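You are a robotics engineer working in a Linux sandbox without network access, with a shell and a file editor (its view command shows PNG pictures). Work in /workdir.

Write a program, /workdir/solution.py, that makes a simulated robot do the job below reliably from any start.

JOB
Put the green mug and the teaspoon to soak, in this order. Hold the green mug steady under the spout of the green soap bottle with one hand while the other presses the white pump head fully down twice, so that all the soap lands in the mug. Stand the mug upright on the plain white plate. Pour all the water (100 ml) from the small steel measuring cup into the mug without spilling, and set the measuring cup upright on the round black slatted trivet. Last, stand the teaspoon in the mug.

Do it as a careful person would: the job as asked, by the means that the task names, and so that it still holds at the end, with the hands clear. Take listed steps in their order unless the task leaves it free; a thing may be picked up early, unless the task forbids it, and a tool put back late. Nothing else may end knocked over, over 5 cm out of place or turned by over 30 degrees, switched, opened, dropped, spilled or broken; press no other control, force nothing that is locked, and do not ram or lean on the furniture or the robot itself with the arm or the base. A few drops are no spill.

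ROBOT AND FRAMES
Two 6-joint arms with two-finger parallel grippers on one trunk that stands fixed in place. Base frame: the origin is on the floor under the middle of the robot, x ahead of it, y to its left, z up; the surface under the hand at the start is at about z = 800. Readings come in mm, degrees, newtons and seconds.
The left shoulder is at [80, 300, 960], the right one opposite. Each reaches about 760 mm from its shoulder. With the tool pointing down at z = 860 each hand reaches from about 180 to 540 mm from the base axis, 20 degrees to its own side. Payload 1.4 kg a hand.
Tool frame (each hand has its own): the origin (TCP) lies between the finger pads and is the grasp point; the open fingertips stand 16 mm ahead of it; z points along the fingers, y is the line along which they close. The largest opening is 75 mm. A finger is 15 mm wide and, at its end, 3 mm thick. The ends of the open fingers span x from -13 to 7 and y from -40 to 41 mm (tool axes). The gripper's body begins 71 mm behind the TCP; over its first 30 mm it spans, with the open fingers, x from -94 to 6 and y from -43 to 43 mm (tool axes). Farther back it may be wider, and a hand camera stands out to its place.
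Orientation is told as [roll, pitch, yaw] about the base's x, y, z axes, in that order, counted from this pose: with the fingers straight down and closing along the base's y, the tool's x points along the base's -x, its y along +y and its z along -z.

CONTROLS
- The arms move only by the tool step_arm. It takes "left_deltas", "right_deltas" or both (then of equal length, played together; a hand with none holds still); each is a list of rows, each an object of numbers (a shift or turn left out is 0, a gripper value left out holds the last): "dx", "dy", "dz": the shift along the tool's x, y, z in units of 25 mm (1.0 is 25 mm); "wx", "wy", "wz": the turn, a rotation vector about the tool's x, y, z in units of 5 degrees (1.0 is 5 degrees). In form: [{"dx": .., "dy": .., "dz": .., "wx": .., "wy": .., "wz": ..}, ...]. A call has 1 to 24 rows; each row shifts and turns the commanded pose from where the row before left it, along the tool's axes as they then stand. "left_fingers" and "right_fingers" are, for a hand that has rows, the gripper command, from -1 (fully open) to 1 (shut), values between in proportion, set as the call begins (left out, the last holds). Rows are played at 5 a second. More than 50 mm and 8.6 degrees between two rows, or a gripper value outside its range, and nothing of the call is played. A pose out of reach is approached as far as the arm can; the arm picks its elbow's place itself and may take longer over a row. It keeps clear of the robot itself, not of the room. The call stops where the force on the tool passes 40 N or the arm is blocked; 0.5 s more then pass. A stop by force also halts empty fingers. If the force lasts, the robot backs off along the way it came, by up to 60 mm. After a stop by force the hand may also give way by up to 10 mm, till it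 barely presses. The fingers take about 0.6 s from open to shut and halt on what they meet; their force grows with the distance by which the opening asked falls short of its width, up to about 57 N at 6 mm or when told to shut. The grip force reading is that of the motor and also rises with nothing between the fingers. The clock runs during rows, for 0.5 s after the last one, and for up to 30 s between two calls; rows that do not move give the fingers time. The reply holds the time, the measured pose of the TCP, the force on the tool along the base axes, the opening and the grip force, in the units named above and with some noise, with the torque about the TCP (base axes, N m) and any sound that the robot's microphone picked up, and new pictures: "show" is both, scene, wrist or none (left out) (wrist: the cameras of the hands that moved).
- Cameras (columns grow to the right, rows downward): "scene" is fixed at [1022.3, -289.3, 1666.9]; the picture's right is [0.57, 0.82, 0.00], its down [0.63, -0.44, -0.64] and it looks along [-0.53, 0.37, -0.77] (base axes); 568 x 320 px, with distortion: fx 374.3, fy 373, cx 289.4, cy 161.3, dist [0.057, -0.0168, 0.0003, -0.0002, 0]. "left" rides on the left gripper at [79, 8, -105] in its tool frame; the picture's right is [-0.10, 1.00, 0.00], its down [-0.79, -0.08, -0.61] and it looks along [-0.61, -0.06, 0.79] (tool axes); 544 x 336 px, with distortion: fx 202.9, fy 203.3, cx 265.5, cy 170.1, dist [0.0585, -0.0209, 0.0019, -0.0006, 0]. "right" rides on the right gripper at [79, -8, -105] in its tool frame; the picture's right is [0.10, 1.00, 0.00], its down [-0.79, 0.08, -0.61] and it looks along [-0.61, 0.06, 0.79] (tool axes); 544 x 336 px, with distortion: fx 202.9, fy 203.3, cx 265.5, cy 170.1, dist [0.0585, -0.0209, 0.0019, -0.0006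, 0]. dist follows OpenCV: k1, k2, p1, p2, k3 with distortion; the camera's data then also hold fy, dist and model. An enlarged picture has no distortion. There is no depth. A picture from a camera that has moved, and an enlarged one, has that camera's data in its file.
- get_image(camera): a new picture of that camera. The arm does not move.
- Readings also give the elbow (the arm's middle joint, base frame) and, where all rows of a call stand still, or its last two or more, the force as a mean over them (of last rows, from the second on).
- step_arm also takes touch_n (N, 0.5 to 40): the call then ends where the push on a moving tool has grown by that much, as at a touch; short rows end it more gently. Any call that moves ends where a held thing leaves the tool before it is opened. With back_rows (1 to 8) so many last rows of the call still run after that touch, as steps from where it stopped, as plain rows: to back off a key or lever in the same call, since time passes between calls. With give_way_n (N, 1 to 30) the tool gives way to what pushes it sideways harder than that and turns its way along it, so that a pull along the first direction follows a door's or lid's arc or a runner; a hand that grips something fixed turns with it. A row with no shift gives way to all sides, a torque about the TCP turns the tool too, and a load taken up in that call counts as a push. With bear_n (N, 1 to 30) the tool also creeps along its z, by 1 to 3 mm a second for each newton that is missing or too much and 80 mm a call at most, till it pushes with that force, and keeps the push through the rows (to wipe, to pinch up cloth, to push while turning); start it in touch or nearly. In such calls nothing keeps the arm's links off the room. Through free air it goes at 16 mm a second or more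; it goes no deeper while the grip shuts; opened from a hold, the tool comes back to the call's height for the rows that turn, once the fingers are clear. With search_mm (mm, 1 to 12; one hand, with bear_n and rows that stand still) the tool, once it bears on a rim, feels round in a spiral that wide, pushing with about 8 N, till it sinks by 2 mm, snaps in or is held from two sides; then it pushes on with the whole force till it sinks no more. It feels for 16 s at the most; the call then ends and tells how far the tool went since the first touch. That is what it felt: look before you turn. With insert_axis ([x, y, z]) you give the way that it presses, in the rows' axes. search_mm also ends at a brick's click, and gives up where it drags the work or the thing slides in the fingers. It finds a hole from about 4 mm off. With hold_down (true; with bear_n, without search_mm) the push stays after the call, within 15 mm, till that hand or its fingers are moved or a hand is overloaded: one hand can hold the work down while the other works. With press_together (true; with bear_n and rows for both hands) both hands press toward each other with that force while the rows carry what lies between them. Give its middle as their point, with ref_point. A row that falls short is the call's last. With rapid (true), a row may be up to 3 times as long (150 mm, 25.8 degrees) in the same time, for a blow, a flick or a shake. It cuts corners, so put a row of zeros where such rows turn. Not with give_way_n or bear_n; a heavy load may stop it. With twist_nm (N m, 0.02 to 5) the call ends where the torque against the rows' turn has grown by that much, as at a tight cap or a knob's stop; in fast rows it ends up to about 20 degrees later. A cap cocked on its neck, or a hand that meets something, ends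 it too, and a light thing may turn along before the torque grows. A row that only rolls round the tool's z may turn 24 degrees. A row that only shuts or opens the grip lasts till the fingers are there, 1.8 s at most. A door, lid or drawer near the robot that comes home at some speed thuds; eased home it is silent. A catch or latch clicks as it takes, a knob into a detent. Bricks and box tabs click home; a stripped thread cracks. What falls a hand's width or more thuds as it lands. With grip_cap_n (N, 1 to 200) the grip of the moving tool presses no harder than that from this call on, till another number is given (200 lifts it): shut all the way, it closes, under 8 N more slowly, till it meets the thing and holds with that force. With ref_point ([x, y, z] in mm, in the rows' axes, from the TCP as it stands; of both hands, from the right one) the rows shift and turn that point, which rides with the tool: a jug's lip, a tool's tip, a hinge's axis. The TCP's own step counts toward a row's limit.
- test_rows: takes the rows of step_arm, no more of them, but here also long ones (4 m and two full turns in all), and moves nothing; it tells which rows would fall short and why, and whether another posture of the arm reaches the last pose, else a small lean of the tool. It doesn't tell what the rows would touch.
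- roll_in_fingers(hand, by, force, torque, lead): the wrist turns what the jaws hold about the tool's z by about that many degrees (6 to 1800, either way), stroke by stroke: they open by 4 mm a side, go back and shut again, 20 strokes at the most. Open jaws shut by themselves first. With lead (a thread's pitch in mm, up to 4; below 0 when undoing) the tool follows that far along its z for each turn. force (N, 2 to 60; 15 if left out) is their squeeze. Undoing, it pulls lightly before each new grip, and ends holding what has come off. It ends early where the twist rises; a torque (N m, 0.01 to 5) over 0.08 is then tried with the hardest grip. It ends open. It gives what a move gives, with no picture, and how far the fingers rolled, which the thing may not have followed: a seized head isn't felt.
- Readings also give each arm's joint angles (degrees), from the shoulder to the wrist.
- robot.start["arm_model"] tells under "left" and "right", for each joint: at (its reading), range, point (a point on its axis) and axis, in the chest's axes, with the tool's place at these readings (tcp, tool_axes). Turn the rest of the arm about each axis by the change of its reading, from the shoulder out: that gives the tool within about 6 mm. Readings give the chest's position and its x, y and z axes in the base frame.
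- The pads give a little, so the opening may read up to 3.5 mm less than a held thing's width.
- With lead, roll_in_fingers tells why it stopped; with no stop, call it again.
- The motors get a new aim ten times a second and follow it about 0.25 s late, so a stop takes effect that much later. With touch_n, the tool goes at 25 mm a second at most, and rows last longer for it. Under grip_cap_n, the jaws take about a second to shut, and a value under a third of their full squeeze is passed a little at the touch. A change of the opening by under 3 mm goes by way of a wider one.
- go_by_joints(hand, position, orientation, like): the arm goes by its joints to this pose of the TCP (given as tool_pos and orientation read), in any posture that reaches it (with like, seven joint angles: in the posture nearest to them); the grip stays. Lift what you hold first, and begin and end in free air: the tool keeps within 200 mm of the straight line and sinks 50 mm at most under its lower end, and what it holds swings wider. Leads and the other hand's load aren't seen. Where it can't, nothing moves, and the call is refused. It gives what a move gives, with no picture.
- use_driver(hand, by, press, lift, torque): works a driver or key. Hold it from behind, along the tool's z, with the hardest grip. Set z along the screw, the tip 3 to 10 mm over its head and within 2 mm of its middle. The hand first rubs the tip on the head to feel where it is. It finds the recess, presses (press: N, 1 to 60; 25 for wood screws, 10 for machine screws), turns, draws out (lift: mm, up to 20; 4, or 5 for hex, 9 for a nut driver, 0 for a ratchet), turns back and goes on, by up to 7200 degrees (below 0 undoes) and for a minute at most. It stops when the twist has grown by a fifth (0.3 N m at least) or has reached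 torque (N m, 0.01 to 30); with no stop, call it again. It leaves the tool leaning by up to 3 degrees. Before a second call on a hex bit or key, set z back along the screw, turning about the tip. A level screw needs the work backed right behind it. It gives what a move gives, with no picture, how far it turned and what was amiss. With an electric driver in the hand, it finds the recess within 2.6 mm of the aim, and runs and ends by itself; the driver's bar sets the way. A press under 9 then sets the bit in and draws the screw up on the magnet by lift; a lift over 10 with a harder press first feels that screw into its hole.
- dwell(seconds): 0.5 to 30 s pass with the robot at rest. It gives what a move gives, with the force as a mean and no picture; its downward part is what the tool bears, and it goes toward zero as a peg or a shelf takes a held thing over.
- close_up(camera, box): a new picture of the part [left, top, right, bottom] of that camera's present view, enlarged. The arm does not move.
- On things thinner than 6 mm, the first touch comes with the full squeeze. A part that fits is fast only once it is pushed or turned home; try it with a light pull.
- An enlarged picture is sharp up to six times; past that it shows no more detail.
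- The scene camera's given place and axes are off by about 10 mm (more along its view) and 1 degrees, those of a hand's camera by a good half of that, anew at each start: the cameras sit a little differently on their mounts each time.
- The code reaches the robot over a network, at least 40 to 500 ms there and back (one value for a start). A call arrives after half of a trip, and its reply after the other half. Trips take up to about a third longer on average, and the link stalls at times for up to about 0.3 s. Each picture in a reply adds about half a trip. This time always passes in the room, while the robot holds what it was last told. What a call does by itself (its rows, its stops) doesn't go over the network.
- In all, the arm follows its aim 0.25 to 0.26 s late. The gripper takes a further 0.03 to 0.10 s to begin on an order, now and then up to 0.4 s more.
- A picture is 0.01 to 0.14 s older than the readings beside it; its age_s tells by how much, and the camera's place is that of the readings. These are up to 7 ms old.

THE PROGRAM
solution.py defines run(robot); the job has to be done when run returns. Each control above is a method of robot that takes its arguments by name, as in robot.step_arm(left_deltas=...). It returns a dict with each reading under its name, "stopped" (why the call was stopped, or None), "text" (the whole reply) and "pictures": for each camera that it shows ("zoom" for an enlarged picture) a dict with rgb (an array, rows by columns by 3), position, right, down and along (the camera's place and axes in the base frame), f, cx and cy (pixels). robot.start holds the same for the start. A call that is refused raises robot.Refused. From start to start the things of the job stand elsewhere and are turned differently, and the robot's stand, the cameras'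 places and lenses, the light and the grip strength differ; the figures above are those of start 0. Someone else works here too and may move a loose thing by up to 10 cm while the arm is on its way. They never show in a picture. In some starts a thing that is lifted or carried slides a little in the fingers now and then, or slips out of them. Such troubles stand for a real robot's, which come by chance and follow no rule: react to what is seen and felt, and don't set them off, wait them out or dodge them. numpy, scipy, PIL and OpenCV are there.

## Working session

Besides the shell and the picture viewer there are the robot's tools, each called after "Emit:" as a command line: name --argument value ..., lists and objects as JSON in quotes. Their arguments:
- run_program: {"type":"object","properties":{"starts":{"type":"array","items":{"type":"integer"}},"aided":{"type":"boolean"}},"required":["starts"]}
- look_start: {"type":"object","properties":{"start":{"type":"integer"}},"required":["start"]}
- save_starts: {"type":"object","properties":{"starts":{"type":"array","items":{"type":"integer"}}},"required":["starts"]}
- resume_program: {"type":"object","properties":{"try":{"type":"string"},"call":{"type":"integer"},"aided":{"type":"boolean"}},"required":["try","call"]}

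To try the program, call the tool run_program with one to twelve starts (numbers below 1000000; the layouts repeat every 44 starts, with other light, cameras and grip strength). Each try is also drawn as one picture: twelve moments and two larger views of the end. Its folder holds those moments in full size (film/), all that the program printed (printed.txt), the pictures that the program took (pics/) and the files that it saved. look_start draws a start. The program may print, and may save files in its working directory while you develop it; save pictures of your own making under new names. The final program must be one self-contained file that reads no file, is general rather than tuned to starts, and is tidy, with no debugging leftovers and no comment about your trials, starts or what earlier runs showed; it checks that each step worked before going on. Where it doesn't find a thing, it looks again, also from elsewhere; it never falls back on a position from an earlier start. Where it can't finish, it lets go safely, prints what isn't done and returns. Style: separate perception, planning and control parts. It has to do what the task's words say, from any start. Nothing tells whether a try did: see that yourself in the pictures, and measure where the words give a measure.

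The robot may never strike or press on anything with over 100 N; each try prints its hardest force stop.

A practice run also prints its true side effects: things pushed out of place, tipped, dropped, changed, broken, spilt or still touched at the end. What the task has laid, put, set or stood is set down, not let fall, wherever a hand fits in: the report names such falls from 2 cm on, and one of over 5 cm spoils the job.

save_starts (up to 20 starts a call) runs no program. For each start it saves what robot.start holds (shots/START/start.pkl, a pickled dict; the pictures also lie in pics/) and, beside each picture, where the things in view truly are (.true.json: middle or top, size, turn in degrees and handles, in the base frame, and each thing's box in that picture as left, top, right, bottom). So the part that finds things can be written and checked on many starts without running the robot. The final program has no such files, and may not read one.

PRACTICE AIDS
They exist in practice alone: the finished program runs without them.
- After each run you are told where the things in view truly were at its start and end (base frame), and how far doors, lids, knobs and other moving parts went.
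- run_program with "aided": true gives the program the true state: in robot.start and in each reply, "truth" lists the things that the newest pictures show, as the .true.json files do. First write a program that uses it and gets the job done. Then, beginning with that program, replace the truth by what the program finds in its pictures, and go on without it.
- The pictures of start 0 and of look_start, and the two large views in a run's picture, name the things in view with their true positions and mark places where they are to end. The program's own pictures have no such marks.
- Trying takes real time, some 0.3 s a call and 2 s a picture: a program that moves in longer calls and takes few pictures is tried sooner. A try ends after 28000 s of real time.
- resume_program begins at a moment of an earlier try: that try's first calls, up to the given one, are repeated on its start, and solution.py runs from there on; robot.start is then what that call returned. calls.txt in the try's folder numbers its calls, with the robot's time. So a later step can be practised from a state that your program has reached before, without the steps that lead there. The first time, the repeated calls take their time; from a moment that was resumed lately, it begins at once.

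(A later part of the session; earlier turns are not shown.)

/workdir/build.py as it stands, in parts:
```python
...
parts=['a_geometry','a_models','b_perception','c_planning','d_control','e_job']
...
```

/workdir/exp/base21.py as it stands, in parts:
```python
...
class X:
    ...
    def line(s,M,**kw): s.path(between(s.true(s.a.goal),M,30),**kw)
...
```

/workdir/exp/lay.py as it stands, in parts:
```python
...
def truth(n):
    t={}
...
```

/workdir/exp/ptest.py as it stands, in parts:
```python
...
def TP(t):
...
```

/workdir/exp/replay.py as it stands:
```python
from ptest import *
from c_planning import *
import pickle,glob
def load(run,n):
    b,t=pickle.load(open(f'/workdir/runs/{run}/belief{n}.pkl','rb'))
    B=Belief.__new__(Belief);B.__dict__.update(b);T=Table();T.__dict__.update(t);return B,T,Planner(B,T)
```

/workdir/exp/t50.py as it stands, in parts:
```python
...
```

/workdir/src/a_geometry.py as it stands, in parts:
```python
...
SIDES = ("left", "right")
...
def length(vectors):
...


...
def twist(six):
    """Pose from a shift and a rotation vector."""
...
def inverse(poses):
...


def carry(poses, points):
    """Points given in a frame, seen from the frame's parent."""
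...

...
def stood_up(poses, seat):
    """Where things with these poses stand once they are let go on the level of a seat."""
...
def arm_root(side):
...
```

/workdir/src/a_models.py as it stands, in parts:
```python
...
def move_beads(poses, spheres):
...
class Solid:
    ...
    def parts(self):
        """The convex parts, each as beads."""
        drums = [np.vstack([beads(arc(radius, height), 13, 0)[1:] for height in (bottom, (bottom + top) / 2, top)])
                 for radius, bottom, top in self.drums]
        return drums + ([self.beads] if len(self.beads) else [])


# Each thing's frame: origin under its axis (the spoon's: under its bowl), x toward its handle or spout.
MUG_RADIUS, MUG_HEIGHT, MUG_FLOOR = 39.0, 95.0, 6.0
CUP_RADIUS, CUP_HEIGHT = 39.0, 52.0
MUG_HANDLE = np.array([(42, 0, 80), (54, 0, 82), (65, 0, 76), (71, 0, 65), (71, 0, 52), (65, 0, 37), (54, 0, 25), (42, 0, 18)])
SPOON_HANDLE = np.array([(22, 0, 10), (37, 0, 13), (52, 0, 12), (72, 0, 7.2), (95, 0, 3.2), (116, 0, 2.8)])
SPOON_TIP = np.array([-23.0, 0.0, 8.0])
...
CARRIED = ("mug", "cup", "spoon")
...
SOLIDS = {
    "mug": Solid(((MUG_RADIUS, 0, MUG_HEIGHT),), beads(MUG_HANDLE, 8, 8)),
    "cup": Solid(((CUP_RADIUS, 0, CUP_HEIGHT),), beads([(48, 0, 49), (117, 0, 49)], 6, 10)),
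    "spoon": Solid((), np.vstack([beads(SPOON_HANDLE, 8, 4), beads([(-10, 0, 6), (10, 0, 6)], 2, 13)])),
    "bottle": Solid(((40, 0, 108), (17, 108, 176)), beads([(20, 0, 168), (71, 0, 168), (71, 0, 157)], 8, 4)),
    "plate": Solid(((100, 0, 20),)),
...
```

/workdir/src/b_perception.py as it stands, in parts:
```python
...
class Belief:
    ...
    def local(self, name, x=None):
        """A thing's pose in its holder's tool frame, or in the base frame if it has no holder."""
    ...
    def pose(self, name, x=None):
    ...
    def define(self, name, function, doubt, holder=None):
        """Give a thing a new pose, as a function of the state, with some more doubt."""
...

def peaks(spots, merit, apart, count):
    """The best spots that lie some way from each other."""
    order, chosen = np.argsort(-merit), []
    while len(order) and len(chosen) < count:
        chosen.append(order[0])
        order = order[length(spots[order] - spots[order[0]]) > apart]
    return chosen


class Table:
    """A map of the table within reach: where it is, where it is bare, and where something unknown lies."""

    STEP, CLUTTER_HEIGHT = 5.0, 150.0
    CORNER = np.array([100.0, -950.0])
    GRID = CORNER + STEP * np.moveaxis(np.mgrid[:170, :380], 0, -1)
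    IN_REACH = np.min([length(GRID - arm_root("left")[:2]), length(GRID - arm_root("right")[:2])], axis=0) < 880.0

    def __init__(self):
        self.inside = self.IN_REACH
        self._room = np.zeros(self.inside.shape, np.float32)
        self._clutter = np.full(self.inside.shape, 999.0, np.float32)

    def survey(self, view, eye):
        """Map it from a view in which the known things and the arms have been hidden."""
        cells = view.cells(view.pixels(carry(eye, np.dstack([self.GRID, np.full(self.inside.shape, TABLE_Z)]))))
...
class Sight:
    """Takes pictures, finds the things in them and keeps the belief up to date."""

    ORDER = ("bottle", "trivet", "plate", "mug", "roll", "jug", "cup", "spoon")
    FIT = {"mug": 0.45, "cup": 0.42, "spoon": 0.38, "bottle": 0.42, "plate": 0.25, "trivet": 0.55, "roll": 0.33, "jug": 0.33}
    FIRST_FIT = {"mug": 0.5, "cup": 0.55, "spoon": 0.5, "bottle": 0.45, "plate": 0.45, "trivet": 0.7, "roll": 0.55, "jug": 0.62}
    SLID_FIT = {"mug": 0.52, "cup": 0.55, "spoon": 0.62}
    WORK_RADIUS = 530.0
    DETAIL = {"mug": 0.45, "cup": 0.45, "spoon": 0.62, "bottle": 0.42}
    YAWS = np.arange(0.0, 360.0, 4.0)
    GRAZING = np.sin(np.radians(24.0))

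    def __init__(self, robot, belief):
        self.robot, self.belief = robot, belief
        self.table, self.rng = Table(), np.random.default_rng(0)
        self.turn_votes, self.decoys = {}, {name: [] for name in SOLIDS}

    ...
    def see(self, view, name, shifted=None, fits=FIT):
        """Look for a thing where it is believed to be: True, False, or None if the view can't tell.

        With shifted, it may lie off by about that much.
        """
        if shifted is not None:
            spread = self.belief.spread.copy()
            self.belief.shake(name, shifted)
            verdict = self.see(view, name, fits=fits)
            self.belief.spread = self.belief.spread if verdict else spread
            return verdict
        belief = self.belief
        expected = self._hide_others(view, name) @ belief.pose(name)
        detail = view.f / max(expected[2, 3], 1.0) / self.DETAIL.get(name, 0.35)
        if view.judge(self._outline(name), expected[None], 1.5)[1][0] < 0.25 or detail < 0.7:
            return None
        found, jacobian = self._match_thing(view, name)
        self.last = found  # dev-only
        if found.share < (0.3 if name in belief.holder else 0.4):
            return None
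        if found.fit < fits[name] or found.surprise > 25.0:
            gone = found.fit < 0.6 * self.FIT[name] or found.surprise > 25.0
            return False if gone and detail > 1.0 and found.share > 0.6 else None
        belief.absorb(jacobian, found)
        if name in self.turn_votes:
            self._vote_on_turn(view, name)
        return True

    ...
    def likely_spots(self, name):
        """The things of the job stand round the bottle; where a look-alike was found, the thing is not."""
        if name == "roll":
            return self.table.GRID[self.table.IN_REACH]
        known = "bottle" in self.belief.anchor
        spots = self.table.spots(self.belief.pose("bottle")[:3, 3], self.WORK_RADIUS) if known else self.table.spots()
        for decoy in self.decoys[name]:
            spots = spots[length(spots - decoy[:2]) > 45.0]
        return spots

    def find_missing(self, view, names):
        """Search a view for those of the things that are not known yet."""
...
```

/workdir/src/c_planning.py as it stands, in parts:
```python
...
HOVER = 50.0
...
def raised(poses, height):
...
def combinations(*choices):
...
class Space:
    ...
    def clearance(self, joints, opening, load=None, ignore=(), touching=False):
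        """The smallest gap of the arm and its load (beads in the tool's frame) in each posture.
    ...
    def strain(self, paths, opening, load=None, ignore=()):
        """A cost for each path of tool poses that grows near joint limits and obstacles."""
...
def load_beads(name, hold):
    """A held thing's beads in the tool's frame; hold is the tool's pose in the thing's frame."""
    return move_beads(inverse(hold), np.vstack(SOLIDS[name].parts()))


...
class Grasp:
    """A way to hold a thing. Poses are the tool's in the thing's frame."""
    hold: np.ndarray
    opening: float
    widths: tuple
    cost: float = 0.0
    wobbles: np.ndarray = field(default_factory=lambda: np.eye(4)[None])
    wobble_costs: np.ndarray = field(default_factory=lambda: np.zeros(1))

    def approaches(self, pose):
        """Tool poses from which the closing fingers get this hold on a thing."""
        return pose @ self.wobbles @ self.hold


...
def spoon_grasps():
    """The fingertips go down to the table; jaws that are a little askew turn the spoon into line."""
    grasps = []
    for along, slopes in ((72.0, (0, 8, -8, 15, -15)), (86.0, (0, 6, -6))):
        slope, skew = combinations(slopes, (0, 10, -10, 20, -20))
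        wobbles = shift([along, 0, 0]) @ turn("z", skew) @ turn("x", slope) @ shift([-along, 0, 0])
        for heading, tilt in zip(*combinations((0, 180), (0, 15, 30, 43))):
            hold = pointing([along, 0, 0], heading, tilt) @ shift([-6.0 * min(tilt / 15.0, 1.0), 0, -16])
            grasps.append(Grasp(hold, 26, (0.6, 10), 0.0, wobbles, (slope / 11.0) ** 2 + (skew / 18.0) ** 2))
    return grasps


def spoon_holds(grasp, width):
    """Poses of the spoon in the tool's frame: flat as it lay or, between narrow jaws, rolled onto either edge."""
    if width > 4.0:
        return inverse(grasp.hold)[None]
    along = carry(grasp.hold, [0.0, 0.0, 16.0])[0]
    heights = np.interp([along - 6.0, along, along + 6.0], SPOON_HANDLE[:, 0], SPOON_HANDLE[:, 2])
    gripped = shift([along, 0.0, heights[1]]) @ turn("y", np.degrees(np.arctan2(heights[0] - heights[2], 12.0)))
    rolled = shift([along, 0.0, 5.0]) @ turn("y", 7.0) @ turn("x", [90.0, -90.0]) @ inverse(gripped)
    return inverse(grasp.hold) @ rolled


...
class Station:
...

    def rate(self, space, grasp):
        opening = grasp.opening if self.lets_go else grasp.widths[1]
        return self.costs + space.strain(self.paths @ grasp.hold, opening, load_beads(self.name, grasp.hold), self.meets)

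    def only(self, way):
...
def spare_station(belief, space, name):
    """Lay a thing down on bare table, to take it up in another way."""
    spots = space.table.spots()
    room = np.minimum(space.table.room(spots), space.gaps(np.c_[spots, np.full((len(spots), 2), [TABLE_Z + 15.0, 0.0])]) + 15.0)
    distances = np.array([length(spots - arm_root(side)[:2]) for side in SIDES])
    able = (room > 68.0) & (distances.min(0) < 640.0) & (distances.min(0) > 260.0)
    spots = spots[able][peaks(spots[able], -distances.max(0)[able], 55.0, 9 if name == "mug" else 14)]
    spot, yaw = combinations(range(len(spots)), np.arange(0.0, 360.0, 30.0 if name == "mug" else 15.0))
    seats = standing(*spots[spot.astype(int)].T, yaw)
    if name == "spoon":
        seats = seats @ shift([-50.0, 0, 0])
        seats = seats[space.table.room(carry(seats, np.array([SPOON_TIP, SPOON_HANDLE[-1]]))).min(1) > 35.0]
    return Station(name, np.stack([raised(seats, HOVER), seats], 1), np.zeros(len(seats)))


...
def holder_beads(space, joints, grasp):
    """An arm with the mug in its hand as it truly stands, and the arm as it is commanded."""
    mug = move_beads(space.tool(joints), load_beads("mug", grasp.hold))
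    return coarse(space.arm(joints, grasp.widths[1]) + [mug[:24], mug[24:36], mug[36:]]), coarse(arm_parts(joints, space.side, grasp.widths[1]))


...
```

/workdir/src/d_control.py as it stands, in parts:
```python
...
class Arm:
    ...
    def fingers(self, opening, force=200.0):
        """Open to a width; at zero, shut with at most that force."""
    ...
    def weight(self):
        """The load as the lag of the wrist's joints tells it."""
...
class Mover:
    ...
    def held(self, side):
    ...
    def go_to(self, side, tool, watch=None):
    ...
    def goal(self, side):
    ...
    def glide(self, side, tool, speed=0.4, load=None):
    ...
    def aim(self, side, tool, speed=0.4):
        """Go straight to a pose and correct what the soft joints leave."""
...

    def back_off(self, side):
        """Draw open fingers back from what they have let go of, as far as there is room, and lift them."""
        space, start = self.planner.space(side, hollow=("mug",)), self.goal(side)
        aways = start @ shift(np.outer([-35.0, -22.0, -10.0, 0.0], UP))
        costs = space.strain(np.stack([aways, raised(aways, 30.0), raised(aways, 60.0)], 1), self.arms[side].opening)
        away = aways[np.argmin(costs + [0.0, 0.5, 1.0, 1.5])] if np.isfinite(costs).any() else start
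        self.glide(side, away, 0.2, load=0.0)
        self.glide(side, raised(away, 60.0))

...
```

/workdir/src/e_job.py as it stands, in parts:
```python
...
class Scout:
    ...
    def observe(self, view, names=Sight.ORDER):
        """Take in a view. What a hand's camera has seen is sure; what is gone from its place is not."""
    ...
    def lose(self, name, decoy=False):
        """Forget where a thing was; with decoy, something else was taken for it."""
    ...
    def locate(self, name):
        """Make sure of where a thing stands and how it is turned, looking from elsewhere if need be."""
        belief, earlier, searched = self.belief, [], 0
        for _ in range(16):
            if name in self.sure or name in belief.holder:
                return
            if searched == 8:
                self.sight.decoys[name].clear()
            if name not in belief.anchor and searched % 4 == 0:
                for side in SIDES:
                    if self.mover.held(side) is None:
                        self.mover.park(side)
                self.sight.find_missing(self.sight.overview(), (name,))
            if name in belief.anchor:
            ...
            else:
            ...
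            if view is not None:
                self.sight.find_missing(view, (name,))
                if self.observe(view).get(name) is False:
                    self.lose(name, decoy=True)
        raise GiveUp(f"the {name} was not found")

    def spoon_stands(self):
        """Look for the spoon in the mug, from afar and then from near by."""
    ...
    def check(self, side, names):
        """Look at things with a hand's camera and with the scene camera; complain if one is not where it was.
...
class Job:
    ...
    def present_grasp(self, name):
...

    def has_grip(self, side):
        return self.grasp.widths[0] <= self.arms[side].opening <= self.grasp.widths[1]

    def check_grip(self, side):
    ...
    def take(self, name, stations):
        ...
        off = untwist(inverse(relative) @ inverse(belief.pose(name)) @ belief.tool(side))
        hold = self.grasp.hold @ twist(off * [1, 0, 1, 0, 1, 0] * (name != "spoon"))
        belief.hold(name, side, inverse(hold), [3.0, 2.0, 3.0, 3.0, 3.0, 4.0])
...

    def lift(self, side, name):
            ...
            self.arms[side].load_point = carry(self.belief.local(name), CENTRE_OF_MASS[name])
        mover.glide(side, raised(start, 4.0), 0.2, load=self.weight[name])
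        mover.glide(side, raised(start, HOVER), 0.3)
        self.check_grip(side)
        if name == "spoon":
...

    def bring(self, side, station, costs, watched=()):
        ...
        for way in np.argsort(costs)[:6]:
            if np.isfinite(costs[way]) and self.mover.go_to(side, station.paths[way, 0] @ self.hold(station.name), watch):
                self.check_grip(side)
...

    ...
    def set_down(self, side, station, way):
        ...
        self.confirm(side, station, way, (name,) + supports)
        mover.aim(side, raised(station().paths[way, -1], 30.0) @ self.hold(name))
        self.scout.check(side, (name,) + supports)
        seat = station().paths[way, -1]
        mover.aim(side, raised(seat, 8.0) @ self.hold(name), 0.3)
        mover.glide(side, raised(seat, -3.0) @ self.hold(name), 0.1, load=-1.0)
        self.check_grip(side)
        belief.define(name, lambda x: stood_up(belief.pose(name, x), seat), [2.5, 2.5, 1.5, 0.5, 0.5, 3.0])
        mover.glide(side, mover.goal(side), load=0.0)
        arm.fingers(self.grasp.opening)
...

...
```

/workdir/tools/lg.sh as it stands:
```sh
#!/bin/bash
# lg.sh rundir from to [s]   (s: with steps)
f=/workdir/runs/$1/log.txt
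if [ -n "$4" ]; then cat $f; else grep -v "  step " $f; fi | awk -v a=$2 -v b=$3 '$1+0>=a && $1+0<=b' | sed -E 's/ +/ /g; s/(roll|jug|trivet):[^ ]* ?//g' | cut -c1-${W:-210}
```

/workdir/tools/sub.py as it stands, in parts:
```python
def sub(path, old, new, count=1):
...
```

```bash
cd /workdir && W=170 tools/lg.sh 031_start54 25 400 | grep -v route | head -70; ls runs/031_start54 | head -40 | tr '\n' ' '
```

```text
 30.4 find scene bottle True 0.75/1.0 err[-8 -2 0] y0 tilt 0/0
 30.4 find scene trivet True 0.97/1.0 err[-6 0 0] y0 tilt 0/0
 30.4 find scene plate True 0.96/1.0 err[-2 -3 0] y0 tilt 0/0
 30.4 find scene mug True 0.76/0.8 err[ -3 -13 0] y-36 tilt 0/0
 30.4 find scene roll True 0.87/1.0 
 30.4 find scene jug True 0.84/1.0 
 30.4 find scene cup True 0.79/1.0 err[-2 -1 0] y0 tilt 0/0
 30.4 find scene spoon True 0.51/1.0 err[ 153 -428 0] y-106 tilt 0/0
 46.8 view 4 left bottle:0.78/1.0/0,0.78/1.0/0,0.82/0.9/2 plate:0.96/1.0/1,-,- mug:0.95/0.8/0,-,- cup:0.79/1.0/0,0.79/1.0/0,0.89/1.0/0 spoon:0.52/1.0/0,-,- ['mug']
 51.1 view 5 left bottle:0.73/1.0/2 plate:0.69/1.0/2 mug:0.83/1.0/0,0.83/1.0/0 cup:0.89/1.0/0 
 55.2 view 6 left bottle:0.77/0.7/0 plate:0.80/0.8/1 mug:0.81/0.8/0 cup:0.89/1.0/0 
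 63.3 view 7 right bottle:0.69/0.5/5 plate:0.51/0.8/7 mug:?0.89/0.2/0,?0.90/0.2/0 
 67.6 view 8 right bottle:0.67/1.0/1 plate:0.60/1.0/0 mug:0.69/1.0/0 cup:0.86/1.0/1 
 71.7 view 9 right bottle:?0.66/0.4/0,?0.65/0.4/0 plate:0.46/0.7/0 mug:0.65/1.0/0 cup:0.87/1.0/0 
 76.4 have bottle [580.6 1.2] -179 True err[1 1 0] y0 tilt 0/0
 76.4 have trivet [761. 103.] 0 True err[-2 1 -1] y0 tilt 0/0
 76.4 have plate [ 417.8 -253.2] 0 True err[1 0 0] y0 tilt 0/0
 76.4 have mug [416.5 -26.3] 18 True err[1 1 0] y0 tilt 0/0
 76.4 have roll [ 371.4 -450.5] 0 True 
 76.4 have jug [772.9 341.3] 0 True 
 76.4 have cup [414.9 228.2] -20 True err[2 2 0] y0 tilt 0/0
 76.4 have spoon [792.2 -34.6] 177 False err[ 154 -426 0] y-106 tilt 0/0
 76.4 cal left [ 0.3 -0.2 -0.2 1.5 -1.4 -0.1] [3.4 4.4 1.8]
 76.4 cal right [-0.4 -0.2 -0.1 -0.2 -0.4 -3.7] [-1.4 -3.4 1.1]
 76.4 look_at [792.2 -34.6 800. ]
 82.4 view 10 left bottle:?0.61/0.3/1,?0.61/0.3/1 spoon:?0.05/0.9/1,?0.12/0.9/1 
 82.4 look_at [792.6 -35.5 800. ]
 86.5 view 11 left spoon:F-0.02/1.0/4 
 86.5 look_at [792.4 -35.2 800. ]
 98.1 view 12 right bottle:0.50/0.5/4 
 98.1 look_at [792.2 -36.7 800. ]
 100.7 MOVED spatula [52. 11. 1.] 3.0
 103.4 MOVED spatula [-52. -11. -1.] -3.0
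 103.4 MOVED spatula [52. 11. 1.] 3.0
 104.6 MOVED spatula [-52. -11. -1.] -3.0
 104.6 MOVED spatula [52. 11. 1.] 3.0
 104.6 MOVED spatula [-52. -11. -1.] -3.0
 104.6 MOVED spatula [52. 11. 1.] 3.0
 104.6 view 13 right spoon:?0.14/0.9/7,?0.17/0.9/3 
 104.6 look_at [792.3 -36.9 800. ]
 115.4 view 14 left bottle:?0.61/0.4/0,?0.65/0.4/0 spoon:?0.01/1.0/4 
 115.4 look_at [792.2 -37.1 800. ]
 120.3 view 15 left bottle:0.56/0.5/0 
 120.3 look_at [792.1 -37.1 800. ]
 129.4 MOVED spatula [-52. -11. -1.] -3.0
 131.8 MOVED spatula [52. 11. 1.] 3.0
 133.0 MOVED spatula [-52. -11. -1.] -3.0
 133.0 MOVED spatula [52. 11. 1.] 3.0
 133.0 MOVED spatula [-52. -11. -1.] -3.0
 133.0 MOVED spatula [52. 11. 1.] 3.0
 133.0 view 16 right bottle:0.66/0.8/1 mug:0.61/0.5/0 spoon:?-0.26/1.0/0 
 133.0 look_at [792. -37. 800.]
 136.7 MOVED spatula [-52. -11. -1.] -3.0
 137.9 view 17 right bottle:?0.60/0.4/0,?0.57/0.4/0 spoon:?0.20/1.0/5,?0.17/1.0/2 
 137.9 look_at [791.9 -37.1 800. ]
 143.5 view 18 right bottle:0.69/0.6/1 mug:0.75/1.0/0 spoon:?-0.04/1.0/0 
 143.5 look_at [792.2 -37.2 800. ]
 157.0 view 19 left bottle:?0.60/0.4/0,?0.62/0.4/0 spoon:?0.29/1.0/0,?0.30/1.0/2 
 157.0 look_at [792.2 -37.2 800. ]
 161.0 view 20 left bottle:0.66/0.6/1 spoon:?-0.01/1.0/1 
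 161.0 look_at [792.2 -37.3 800. ]
 166.2 view 21 left bottle:0.74/0.6/1 mug:0.72/0.7/3 spoon:?-0.07/0.7/3 
 166.2 look_at [792.2 -37.4 800. ]
 176.9 view 22 right bottle:0.72/0.6/1 mug:0.72/0.7/0 spoon:?-0.18/1.0/10 
 176.9 look_at [792.3 -37.3 800. ]
 181.5 MOVED spatula [52. 11. 1.] 3.0
 182.7 MOVED spatula [-52. -11. -1.] -3.0
 182.7 MOVED spatula [52. 11. 1.] 3.0
 182.7 MOVED spatula [-52. -11. -1.] -3.0
 182.7 MOVED spatula [52. 11. 1.] 3.0
calls.txt film film.png log.txt pics printed.txt solution.py table.png v001.jpg v002.jpg v003.jpg v004.jpg v005.jpg v006.jpg v007.jpg v008.jpg v009.jpg v010.jpg v011.jpg v012.jpg v013.jpg v014.jpg v015.jpg v016.jpg v017.jpg v018.jpg v019.jpg v020.jpg v021.jpg v022.jpg v023.jpg v024.jpg v025.jpg 
```

```bash
cd /workdir && ls runs/031_start54/pics | head -40 | tr '\n' ' '; python3 - <<'E'
import cv2
im=cv2.imread('/workdir/runs/031_start54/v001.jpg');print(im.shape)
E
python3 tools/grid.py view/a.jpg 2 0.8 runs/031_start54/v004.jpg runs/031_start54/v005.jpg runs/031_start54/v013.jpg runs/031_start54/v019.jpg
```

```text
000_left.json 000_left.png 000_right.json 000_right.png 000_scene.json 000_scene.png 001_zoom.json 001_zoom.png 002_zoom.json 002_zoom.png 003_zoom.json 003_zoom.png 004_zoom.json 004_zoom.png 005_zoom.json 005_zoom.png 006_zoom.json 006_zoom.png 007_zoom.json 007_zoom.png 008_zoom.json 008_zoom.png 009_zoom.json 009_zoom.png 020_zoom.json 020_zoom.png 021_zoom.json 021_zoom.png 022_zoom.json 022_zoom.png 024_zoom.json 024_zoom.png 025_zoom.json 025_zoom.png 026_zoom.json 026_zoom.png 027_zoom.json 027_zoom.png 028_zoom.json 028_zoom.png (795, 1402, 3)
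```

View /workdir/view/a.jpg

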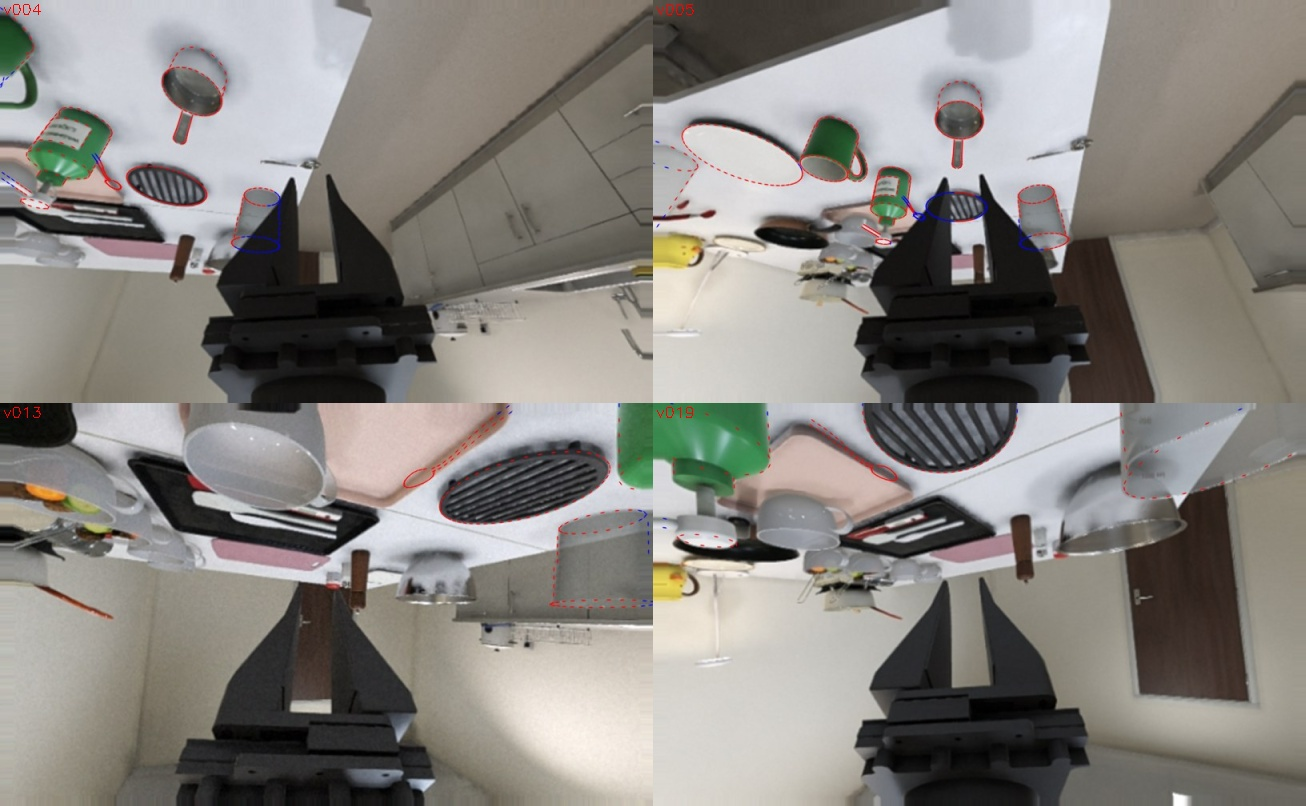

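View /workdir/runs/031_start54/v001.jpg

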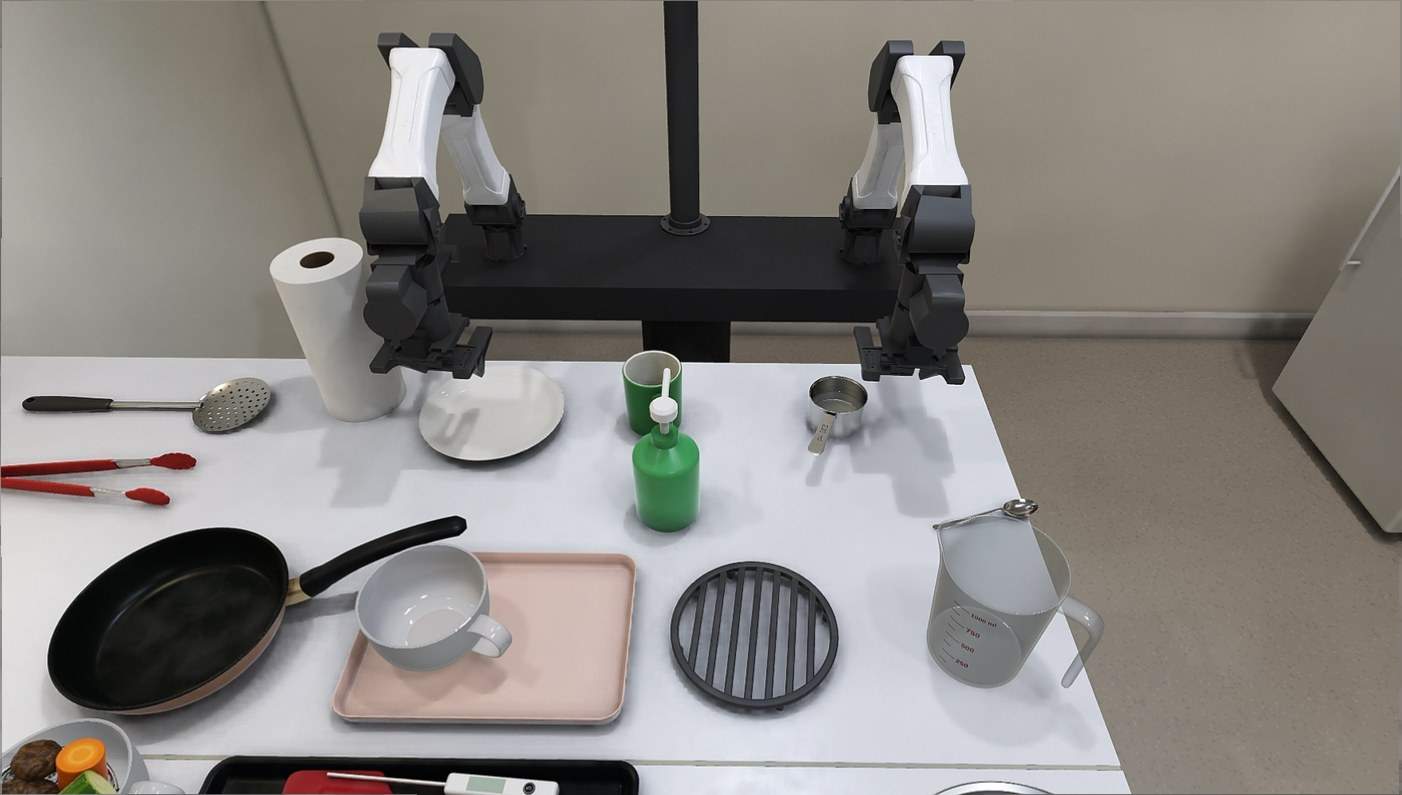

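```bash
cd /workdir
cd exp && python3 - <<'E'
from ptest import *
from c_planning import *
r={k:[] for k in ('spoon','mug','cup')}
for n in range(44):
    T=TP(truth(n))
    for k in r:
        p=carry(T[k],[50. if k=='spoon' else 0,0,0]);r[k].append(min(length((p-arm_root(s))[:2]) for s in SIDES))
for k in r: print(k,np.sort(r[k]).round()[[0,1,2,-6,-5,-4,-3,-2,-1]])
print(arm_root('left'))
E
sed -n 1,210p ../src/a_geometry.py | grep -n "^def \|^class \|^[A-Z_]* *=" ; cat ../tools/sub.py ../build.py
```

```text
spoon [421. 438. 449. 573. 574. 576. 583. 602. 610.]
mug [265. 267. 283. 542. 542. 562. 568. 589. 608.]
cup [263. 321. 326. 488. 492. 511. 535. 561. 626.]
[ 60. 300. 960.]
18:TABLE_Z = 800.0
19:SIDES = ("left", "right")
20:SIGN = {"left": 1.0, "right": -1.0}
21:UP = np.array([0.0, 0.0, 1.0])
24:class Trouble(Exception):
28:class GiveUp(Exception):
32:def other_side(side):
36:def wrap(angle):
40:def length(vectors):
44:def direction(azimuth):
50:def azimuth_of(vectors):
54:def shift(offset):
61:def turn(axis, angle):
72:def twist(six):
81:def untwist(poses):
87:def inverse(poses):
95:def carry(poses, points):
103:def standing(x, y, yaw=0.0, z=TABLE_Z):
109:def yaw_of(poses):
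113:def lean_of(poses):
117:def on_table(pose):
121:def stood_up(poses, seat):
126:def between(first, last, count):
133:FINGERS_DOWN = np.diag([-1.0, 1.0, -1.0, 1.0])
134:UPPER_ARM = 264.0
135:FOREARM = np.array([245.0, 0.0, 60.0])
136:SHOULDER_OFFSET = 20.0
137:WRIST_LINK = 74.0
138:WRIST_TO_TCP = np.array([44.0, 0.0, 166.3])
139:JOINT_LOW = np.array([-130.0, -86.0, 16.0, -87.0, -87.0, -117.0])
140:JOINT_HIGH = np.array([130.0, 116.0, 173.0, 87.0, 87.0, 117.0])
141:STIFFNESS = np.array([80.0, 80.0, 80.0, 10.0, 10.0, 10.0])
142:DEADBAND = np.array([0.2, 0.55, 0.48, 0.4, 0.4, 0.35])
145:def arm_root(side):
149:def pointing(position, heading, tilt):
154:def link_poses(joints, side):
166:def forward(joints, side):
170:def backward(poses, side):
188:def joint_room(joints):
194:def joint_sag(joints, side, point, weight):
203:def read_joints(reply, side):
def sub(path, old, new, count=1):
    path='/workdir/'+path if not path.startswith('/') else path
    s=open(path).read(); assert s.count(old)==count,(path,old[:80],s.count(old)); open(path,'w').write(s.replace(old,new))
A,M,B,C,D,E='src/a_geometry.py','src/a_models.py','src/b_perception.py','src/c_planning.py','src/d_control.py','src/e_job.py'
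H='exp/devhooks.py'
import sys,re
parts=['a_geometry','a_models','b_perception','c_planning','d_control','e_job']
dev='dev' in sys.argv
out=[]
for p in parts:
    lines=open(f'/workdir/src/{p}.py').read().split('\n')
    lines=[l for l in lines if not ('# dev-only' in l and (l.startswith('from ') or not dev))]
    out.append('\n'.join(lines).strip('\n'))
text='\n\n\n'.join(out)+'\n'
if dev: text+='\n\n'+open('/workdir/exp/devhooks.py').read()
open('/workdir/solution.py','w').write(text)
compile(text,'solution.py','exec');print(len(text.split('\n')),'lines',('DEV' if dev else 'FINAL'))
```

```bash
cd /workdir && PYTHONPATH=tools python3 - <<'E'
from sub import *
# ---- perception
sub(B,'''    IN_REACH = np.min([length(GRID - arm_root("left")[:2]), length(GRID - arm_root("right")[:2])], axis=0) < 880.0
''','''    IN_REACH = shoulder_distance(GRID) < 880.0
''')
sub(B,'''def peaks(spots, merit, apart, count):''','''def shoulder_distance(spots):
    return np.min([length(spots - arm_root(side)[:2]) for side in SIDES], axis=0)


def peaks(spots, merit, apart, count):''')
sub(B,'''    WORK_RADIUS = 530.0
''','''    WORK_RADIUS, PICKING_REACH, TOO_NEAR = 530.0, 740.0, 100.0
''')
sub(B,'''            return False if gone and detail > 1.0 and found.share > 0.6 else None''',
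'''            return False if gone and detail > 1.0 and found.share > 0.6 and expected[2, 3] > self.TOO_NEAR else None''')
sub(B,'''        for decoy in self.decoys[name]:
            spots = spots[length(spots - decoy[:2]) > 45.0]
        return spots
''','''        for decoy in self.decoys[name]:
            spots = spots[length(spots - decoy[:2]) > 45.0]
        return spots[shoulder_distance(spots) < self.PICKING_REACH] if name in CARRIED else spots
''')
# ---- models
sub(M,'''        return drums + ([self.beads] if len(self.beads) else [])
''','''        return drums + ([self.beads] if len(self.beads) else [])

    def filled(self):
        """All the beads, with big ones that fill the drums."""
        cores = [(0.0, 0.0, height, size) for radius, bottom, top in self.drums
                 for size in [min(radius, (top - bottom) / 2.0)] for height in (bottom + size, top - size)]
        return np.vstack(self.parts() + cores)
''')
# ---- planning
sub(C,'''    return move_beads(inverse(hold), np.vstack(SOLIDS[name].parts()))''','''    return move_beads(inverse(hold), SOLIDS[name].filled())''')
sub(C,'''    """A way to hold a thing. Poses are the tool's in the thing's frame."""
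    hold: np.ndarray
    opening: float
    widths: tuple
    cost: float = 0.0
    wobbles: np.ndarray = field(default_factory=lambda: np.eye(4)[None])
    wobble_costs: np.ndarray = field(default_factory=lambda: np.zeros(1))
''','''    """A way to hold a thing. Poses are the tool's in the thing's frame: as meant, and as it has come to be."""
    meant: np.ndarray
    opening: float
    widths: tuple
    cost: float = 0.0
    wobbles: np.ndarray = field(default_factory=lambda: np.eye(4)[None])
    wobble_costs: np.ndarray = field(default_factory=lambda: np.zeros(1))
    hold: np.ndarray = None

    def __post_init__(self):
        self.hold = self.meant if self.hold is None else self.hold
''')
sub(C,'''        return pose @ self.wobbles @ self.hold
''','''        return pose @ self.wobbles @ self.meant
''')
sub(C,'''    """The fingertips go down to the table; jaws that are a little askew turn the spoon into line."""
    grasps = []
    for along, slopes in ((72.0, (0, 8, -8, 15, -15)), (86.0, (0, 6, -6))):
        slope, skew = combinations(slopes, (0, 10, -10, 20, -20))
''','''    """The fingertips go down to the table. Jaws may slope the more, the higher the handle lies where they take it."""
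    grasps = []
    for along, steepest, cost in ((72.0, 9.0, 0.0), (86.0, 6.0, 0.3), (48.0, 24.0, 0.3)):
        slope, skew = combinations(np.linspace(-steepest, steepest, 5), (0, 10, -10, 20, -20))
''')
sub(C,'''            grasps.append(Grasp(hold, 26, (0.6, 10), 0.0, wobbles, (slope / 11.0) ** 2 + (skew / 18.0) ** 2))''',
'''            grasps.append(Grasp(hold, 26, (0.6, 10), cost, wobbles, 1.5 * (slope / steepest) ** 2 + (skew / 18.0) ** 2))''')
sub(C,'''    if width > 4.0:
        return inverse(grasp.hold)[None]
    along = carry(grasp.hold, [0.0, 0.0, 16.0])[0]
''','''    along = carry(grasp.meant, [0.0, 0.0, 16.0])[0]
    if width > 4.0 or along < 60.0:
        return inverse(grasp.meant)[None]
''')
sub(C,'''    return inverse(grasp.hold) @ rolled''','''    return inverse(grasp.meant) @ rolled''')
sub(C,'''    def rate(self, space, grasp):
        opening = grasp.opening if self.lets_go else grasp.widths[1]
        return self.costs + space.strain(self.paths @ grasp.hold, opening, load_beads(self.name, grasp.hold), self.meets)
''','''    def hold(self, grasp):
        """The spoon is laid on the table as it was taken, however it has turned in the fingers."""
        return grasp.meant if self.name == "spoon" and not self.meets else grasp.hold

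    def rate(self, space, grasp):
        opening, hold = grasp.opening if self.lets_go else grasp.widths[1], self.hold(grasp)
        return self.costs + space.strain(self.paths @ hold, opening, load_beads(self.name, hold), self.meets)
''')
sub(C,'''    distances = np.array([length(spots - arm_root(side)[:2]) for side in SIDES])
    able = (room > 68.0) & (distances.min(0) < 640.0) & (distances.min(0) > 260.0)
''','''    distances = np.array([length(spots - arm_root(side)[:2]) for side in SIDES])
    able = (room > 68.0) & (np.abs(shoulder_distance(spots) - 450.0) < 190.0)
''')
sub(C,'''[mug[:24], mug[24:36], mug[36:]]''','''[mug[:24], mug[24:36], mug[36:-2]]''')
# ---- job
sub(E,'''        belief, earlier, searched = self.belief, [], 0
        for _ in range(16):
            if name in self.sure or name in belief.holder:
                return
''','''        belief, earlier, searched, doubts = self.belief, [], 0, 0
        for _ in range(24):
            if name in self.sure or name in belief.holder:
                return
''')
sub(E,'''                self.sight.find_missing(view, (name,))
                if self.observe(view).get(name) is False:
                    self.lose(name, decoy=True)
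''','''                self.sight.find_missing(view, (name,))
                verdict = self.observe(view).get(name, True)
                doubts = 0 if verdict else doubts + 1
                if verdict is False or doubts > 2:
                    self.lose(name, decoy=True)
''')
sub(E,'''        hold = self.grasp.hold @ twist(''','''        hold = self.grasp.meant @ twist(''')
sub(E,'''        mover.glide(side, raised(start, 4.0), 0.2, load=self.weight[name])
        mover.glide(side, raised(start, HOVER), 0.3)
''','''        mover.glide(side, raised(start, 4.0), 0.2, load=self.weight[name])
        mover.glide(side, raised(start, mover.headroom(side)), 0.3)
''')
sub(E,'''self.mover.go_to(side, station.paths[way, 0] @ self.hold(station.name), watch):''','''self.mover.go_to(side, self.tool_for(station, station.paths[way, 0]), watch):''')
sub(E,'''    def has_grip(self, side):''','''    def tool_for(self, station, pose):
        """The tool's pose that brings the held thing to a pose of a station."""
        return pose @ station.hold(self.present_grasp(station.name))

    def has_grip(self, side):''')
sub(E,'''        mover.aim(side, raised(station().paths[way, -1], 30.0) @ self.hold(name))
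        self.scout.check(side, (name,) + supports)
        seat = station().paths[way, -1]
        mover.aim(side, raised(seat, 8.0) @ self.hold(name), 0.3)
        mover.glide(side, raised(seat, -3.0) @ self.hold(name), 0.1, load=-1.0)
        self.check_grip(side)
        belief.define(name, lambda x: stood_up(belief.pose(name, x), seat), [2.5, 2.5, 1.5, 0.5, 0.5, 3.0])
''','''        mover.aim(side, self.tool_for(station(), raised(station().paths[way, -1], 30.0)))
        self.scout.check(side, (name,) + supports)
        seat = station().paths[way, -1]
        mover.aim(side, self.tool_for(station(), raised(seat, 8.0)), 0.3)
        mover.glide(side, self.tool_for(station(), raised(seat, -3.0)), 0.1, load=-1.0)
        self.check_grip(side)
        doubt = np.array([2.5, 2.5, 1.5, 0.5, 0.5, 3.0]) * ([2, 2, 0.2, 1, 1, 2] if name == "spoon" else 1)
        belief.define(name, lambda x: stood_up(belief.pose(name, x), seat), doubt)
''')
sub(D,'''    def back_off(self, side):''','''    def headroom(self, side):
        """How far to lift a thing that has just been taken: something may stand out over it."""
        space, name, heights = self.space(side), self.held(side), np.array([20.0, 35.0, HOVER])
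        joints = space.joints(raised(self.goal(side), heights))
        gaps = space.clearance(joints, self.arms[side].opening, load_beads(name, inverse(self.belief.local(name))))
        return heights[np.argmax(np.minimum(np.nan_to_num(gaps), 15.0) + 0.01 * heights)]

    def back_off(self, side):''')
E
grep -n "def stood_up" -A4 src/a_geometry.py; python3 build.py dev; cd exp; python3 t50.py | grep -v '^ *\['
```

```text
121:def stood_up(poses, seat):
122-    """Where things with these poses stand once they are let go on the level of a seat."""
123-    return standing(poses[..., 0, 3], poses[..., 1, 3], yaw_of(poses), seat[2, 3])
124-
125-
2360 lines DEV
031_start49 [ 383.5 -485.9  806.9] [ 581.7 -124.2  865.8] [20.7 54.5 56.4 38.6 36.4 58.2]
reach ok 0
226 [0.6 0.6 0.6 0.6 0.6] [0.6 0.6 0.6 0.6 0.6]
reach ok 110
031_start51 [ 540.4 -148.5  805.6] [596.2 239.2 848.1] [-10.5  57.   49.7  51.1 -22.4 -73. ]
reach ok 38
222 [0. 0. 0. 0. 0.] [0. 0. 0. 0. 0.]
reach ok 7
```

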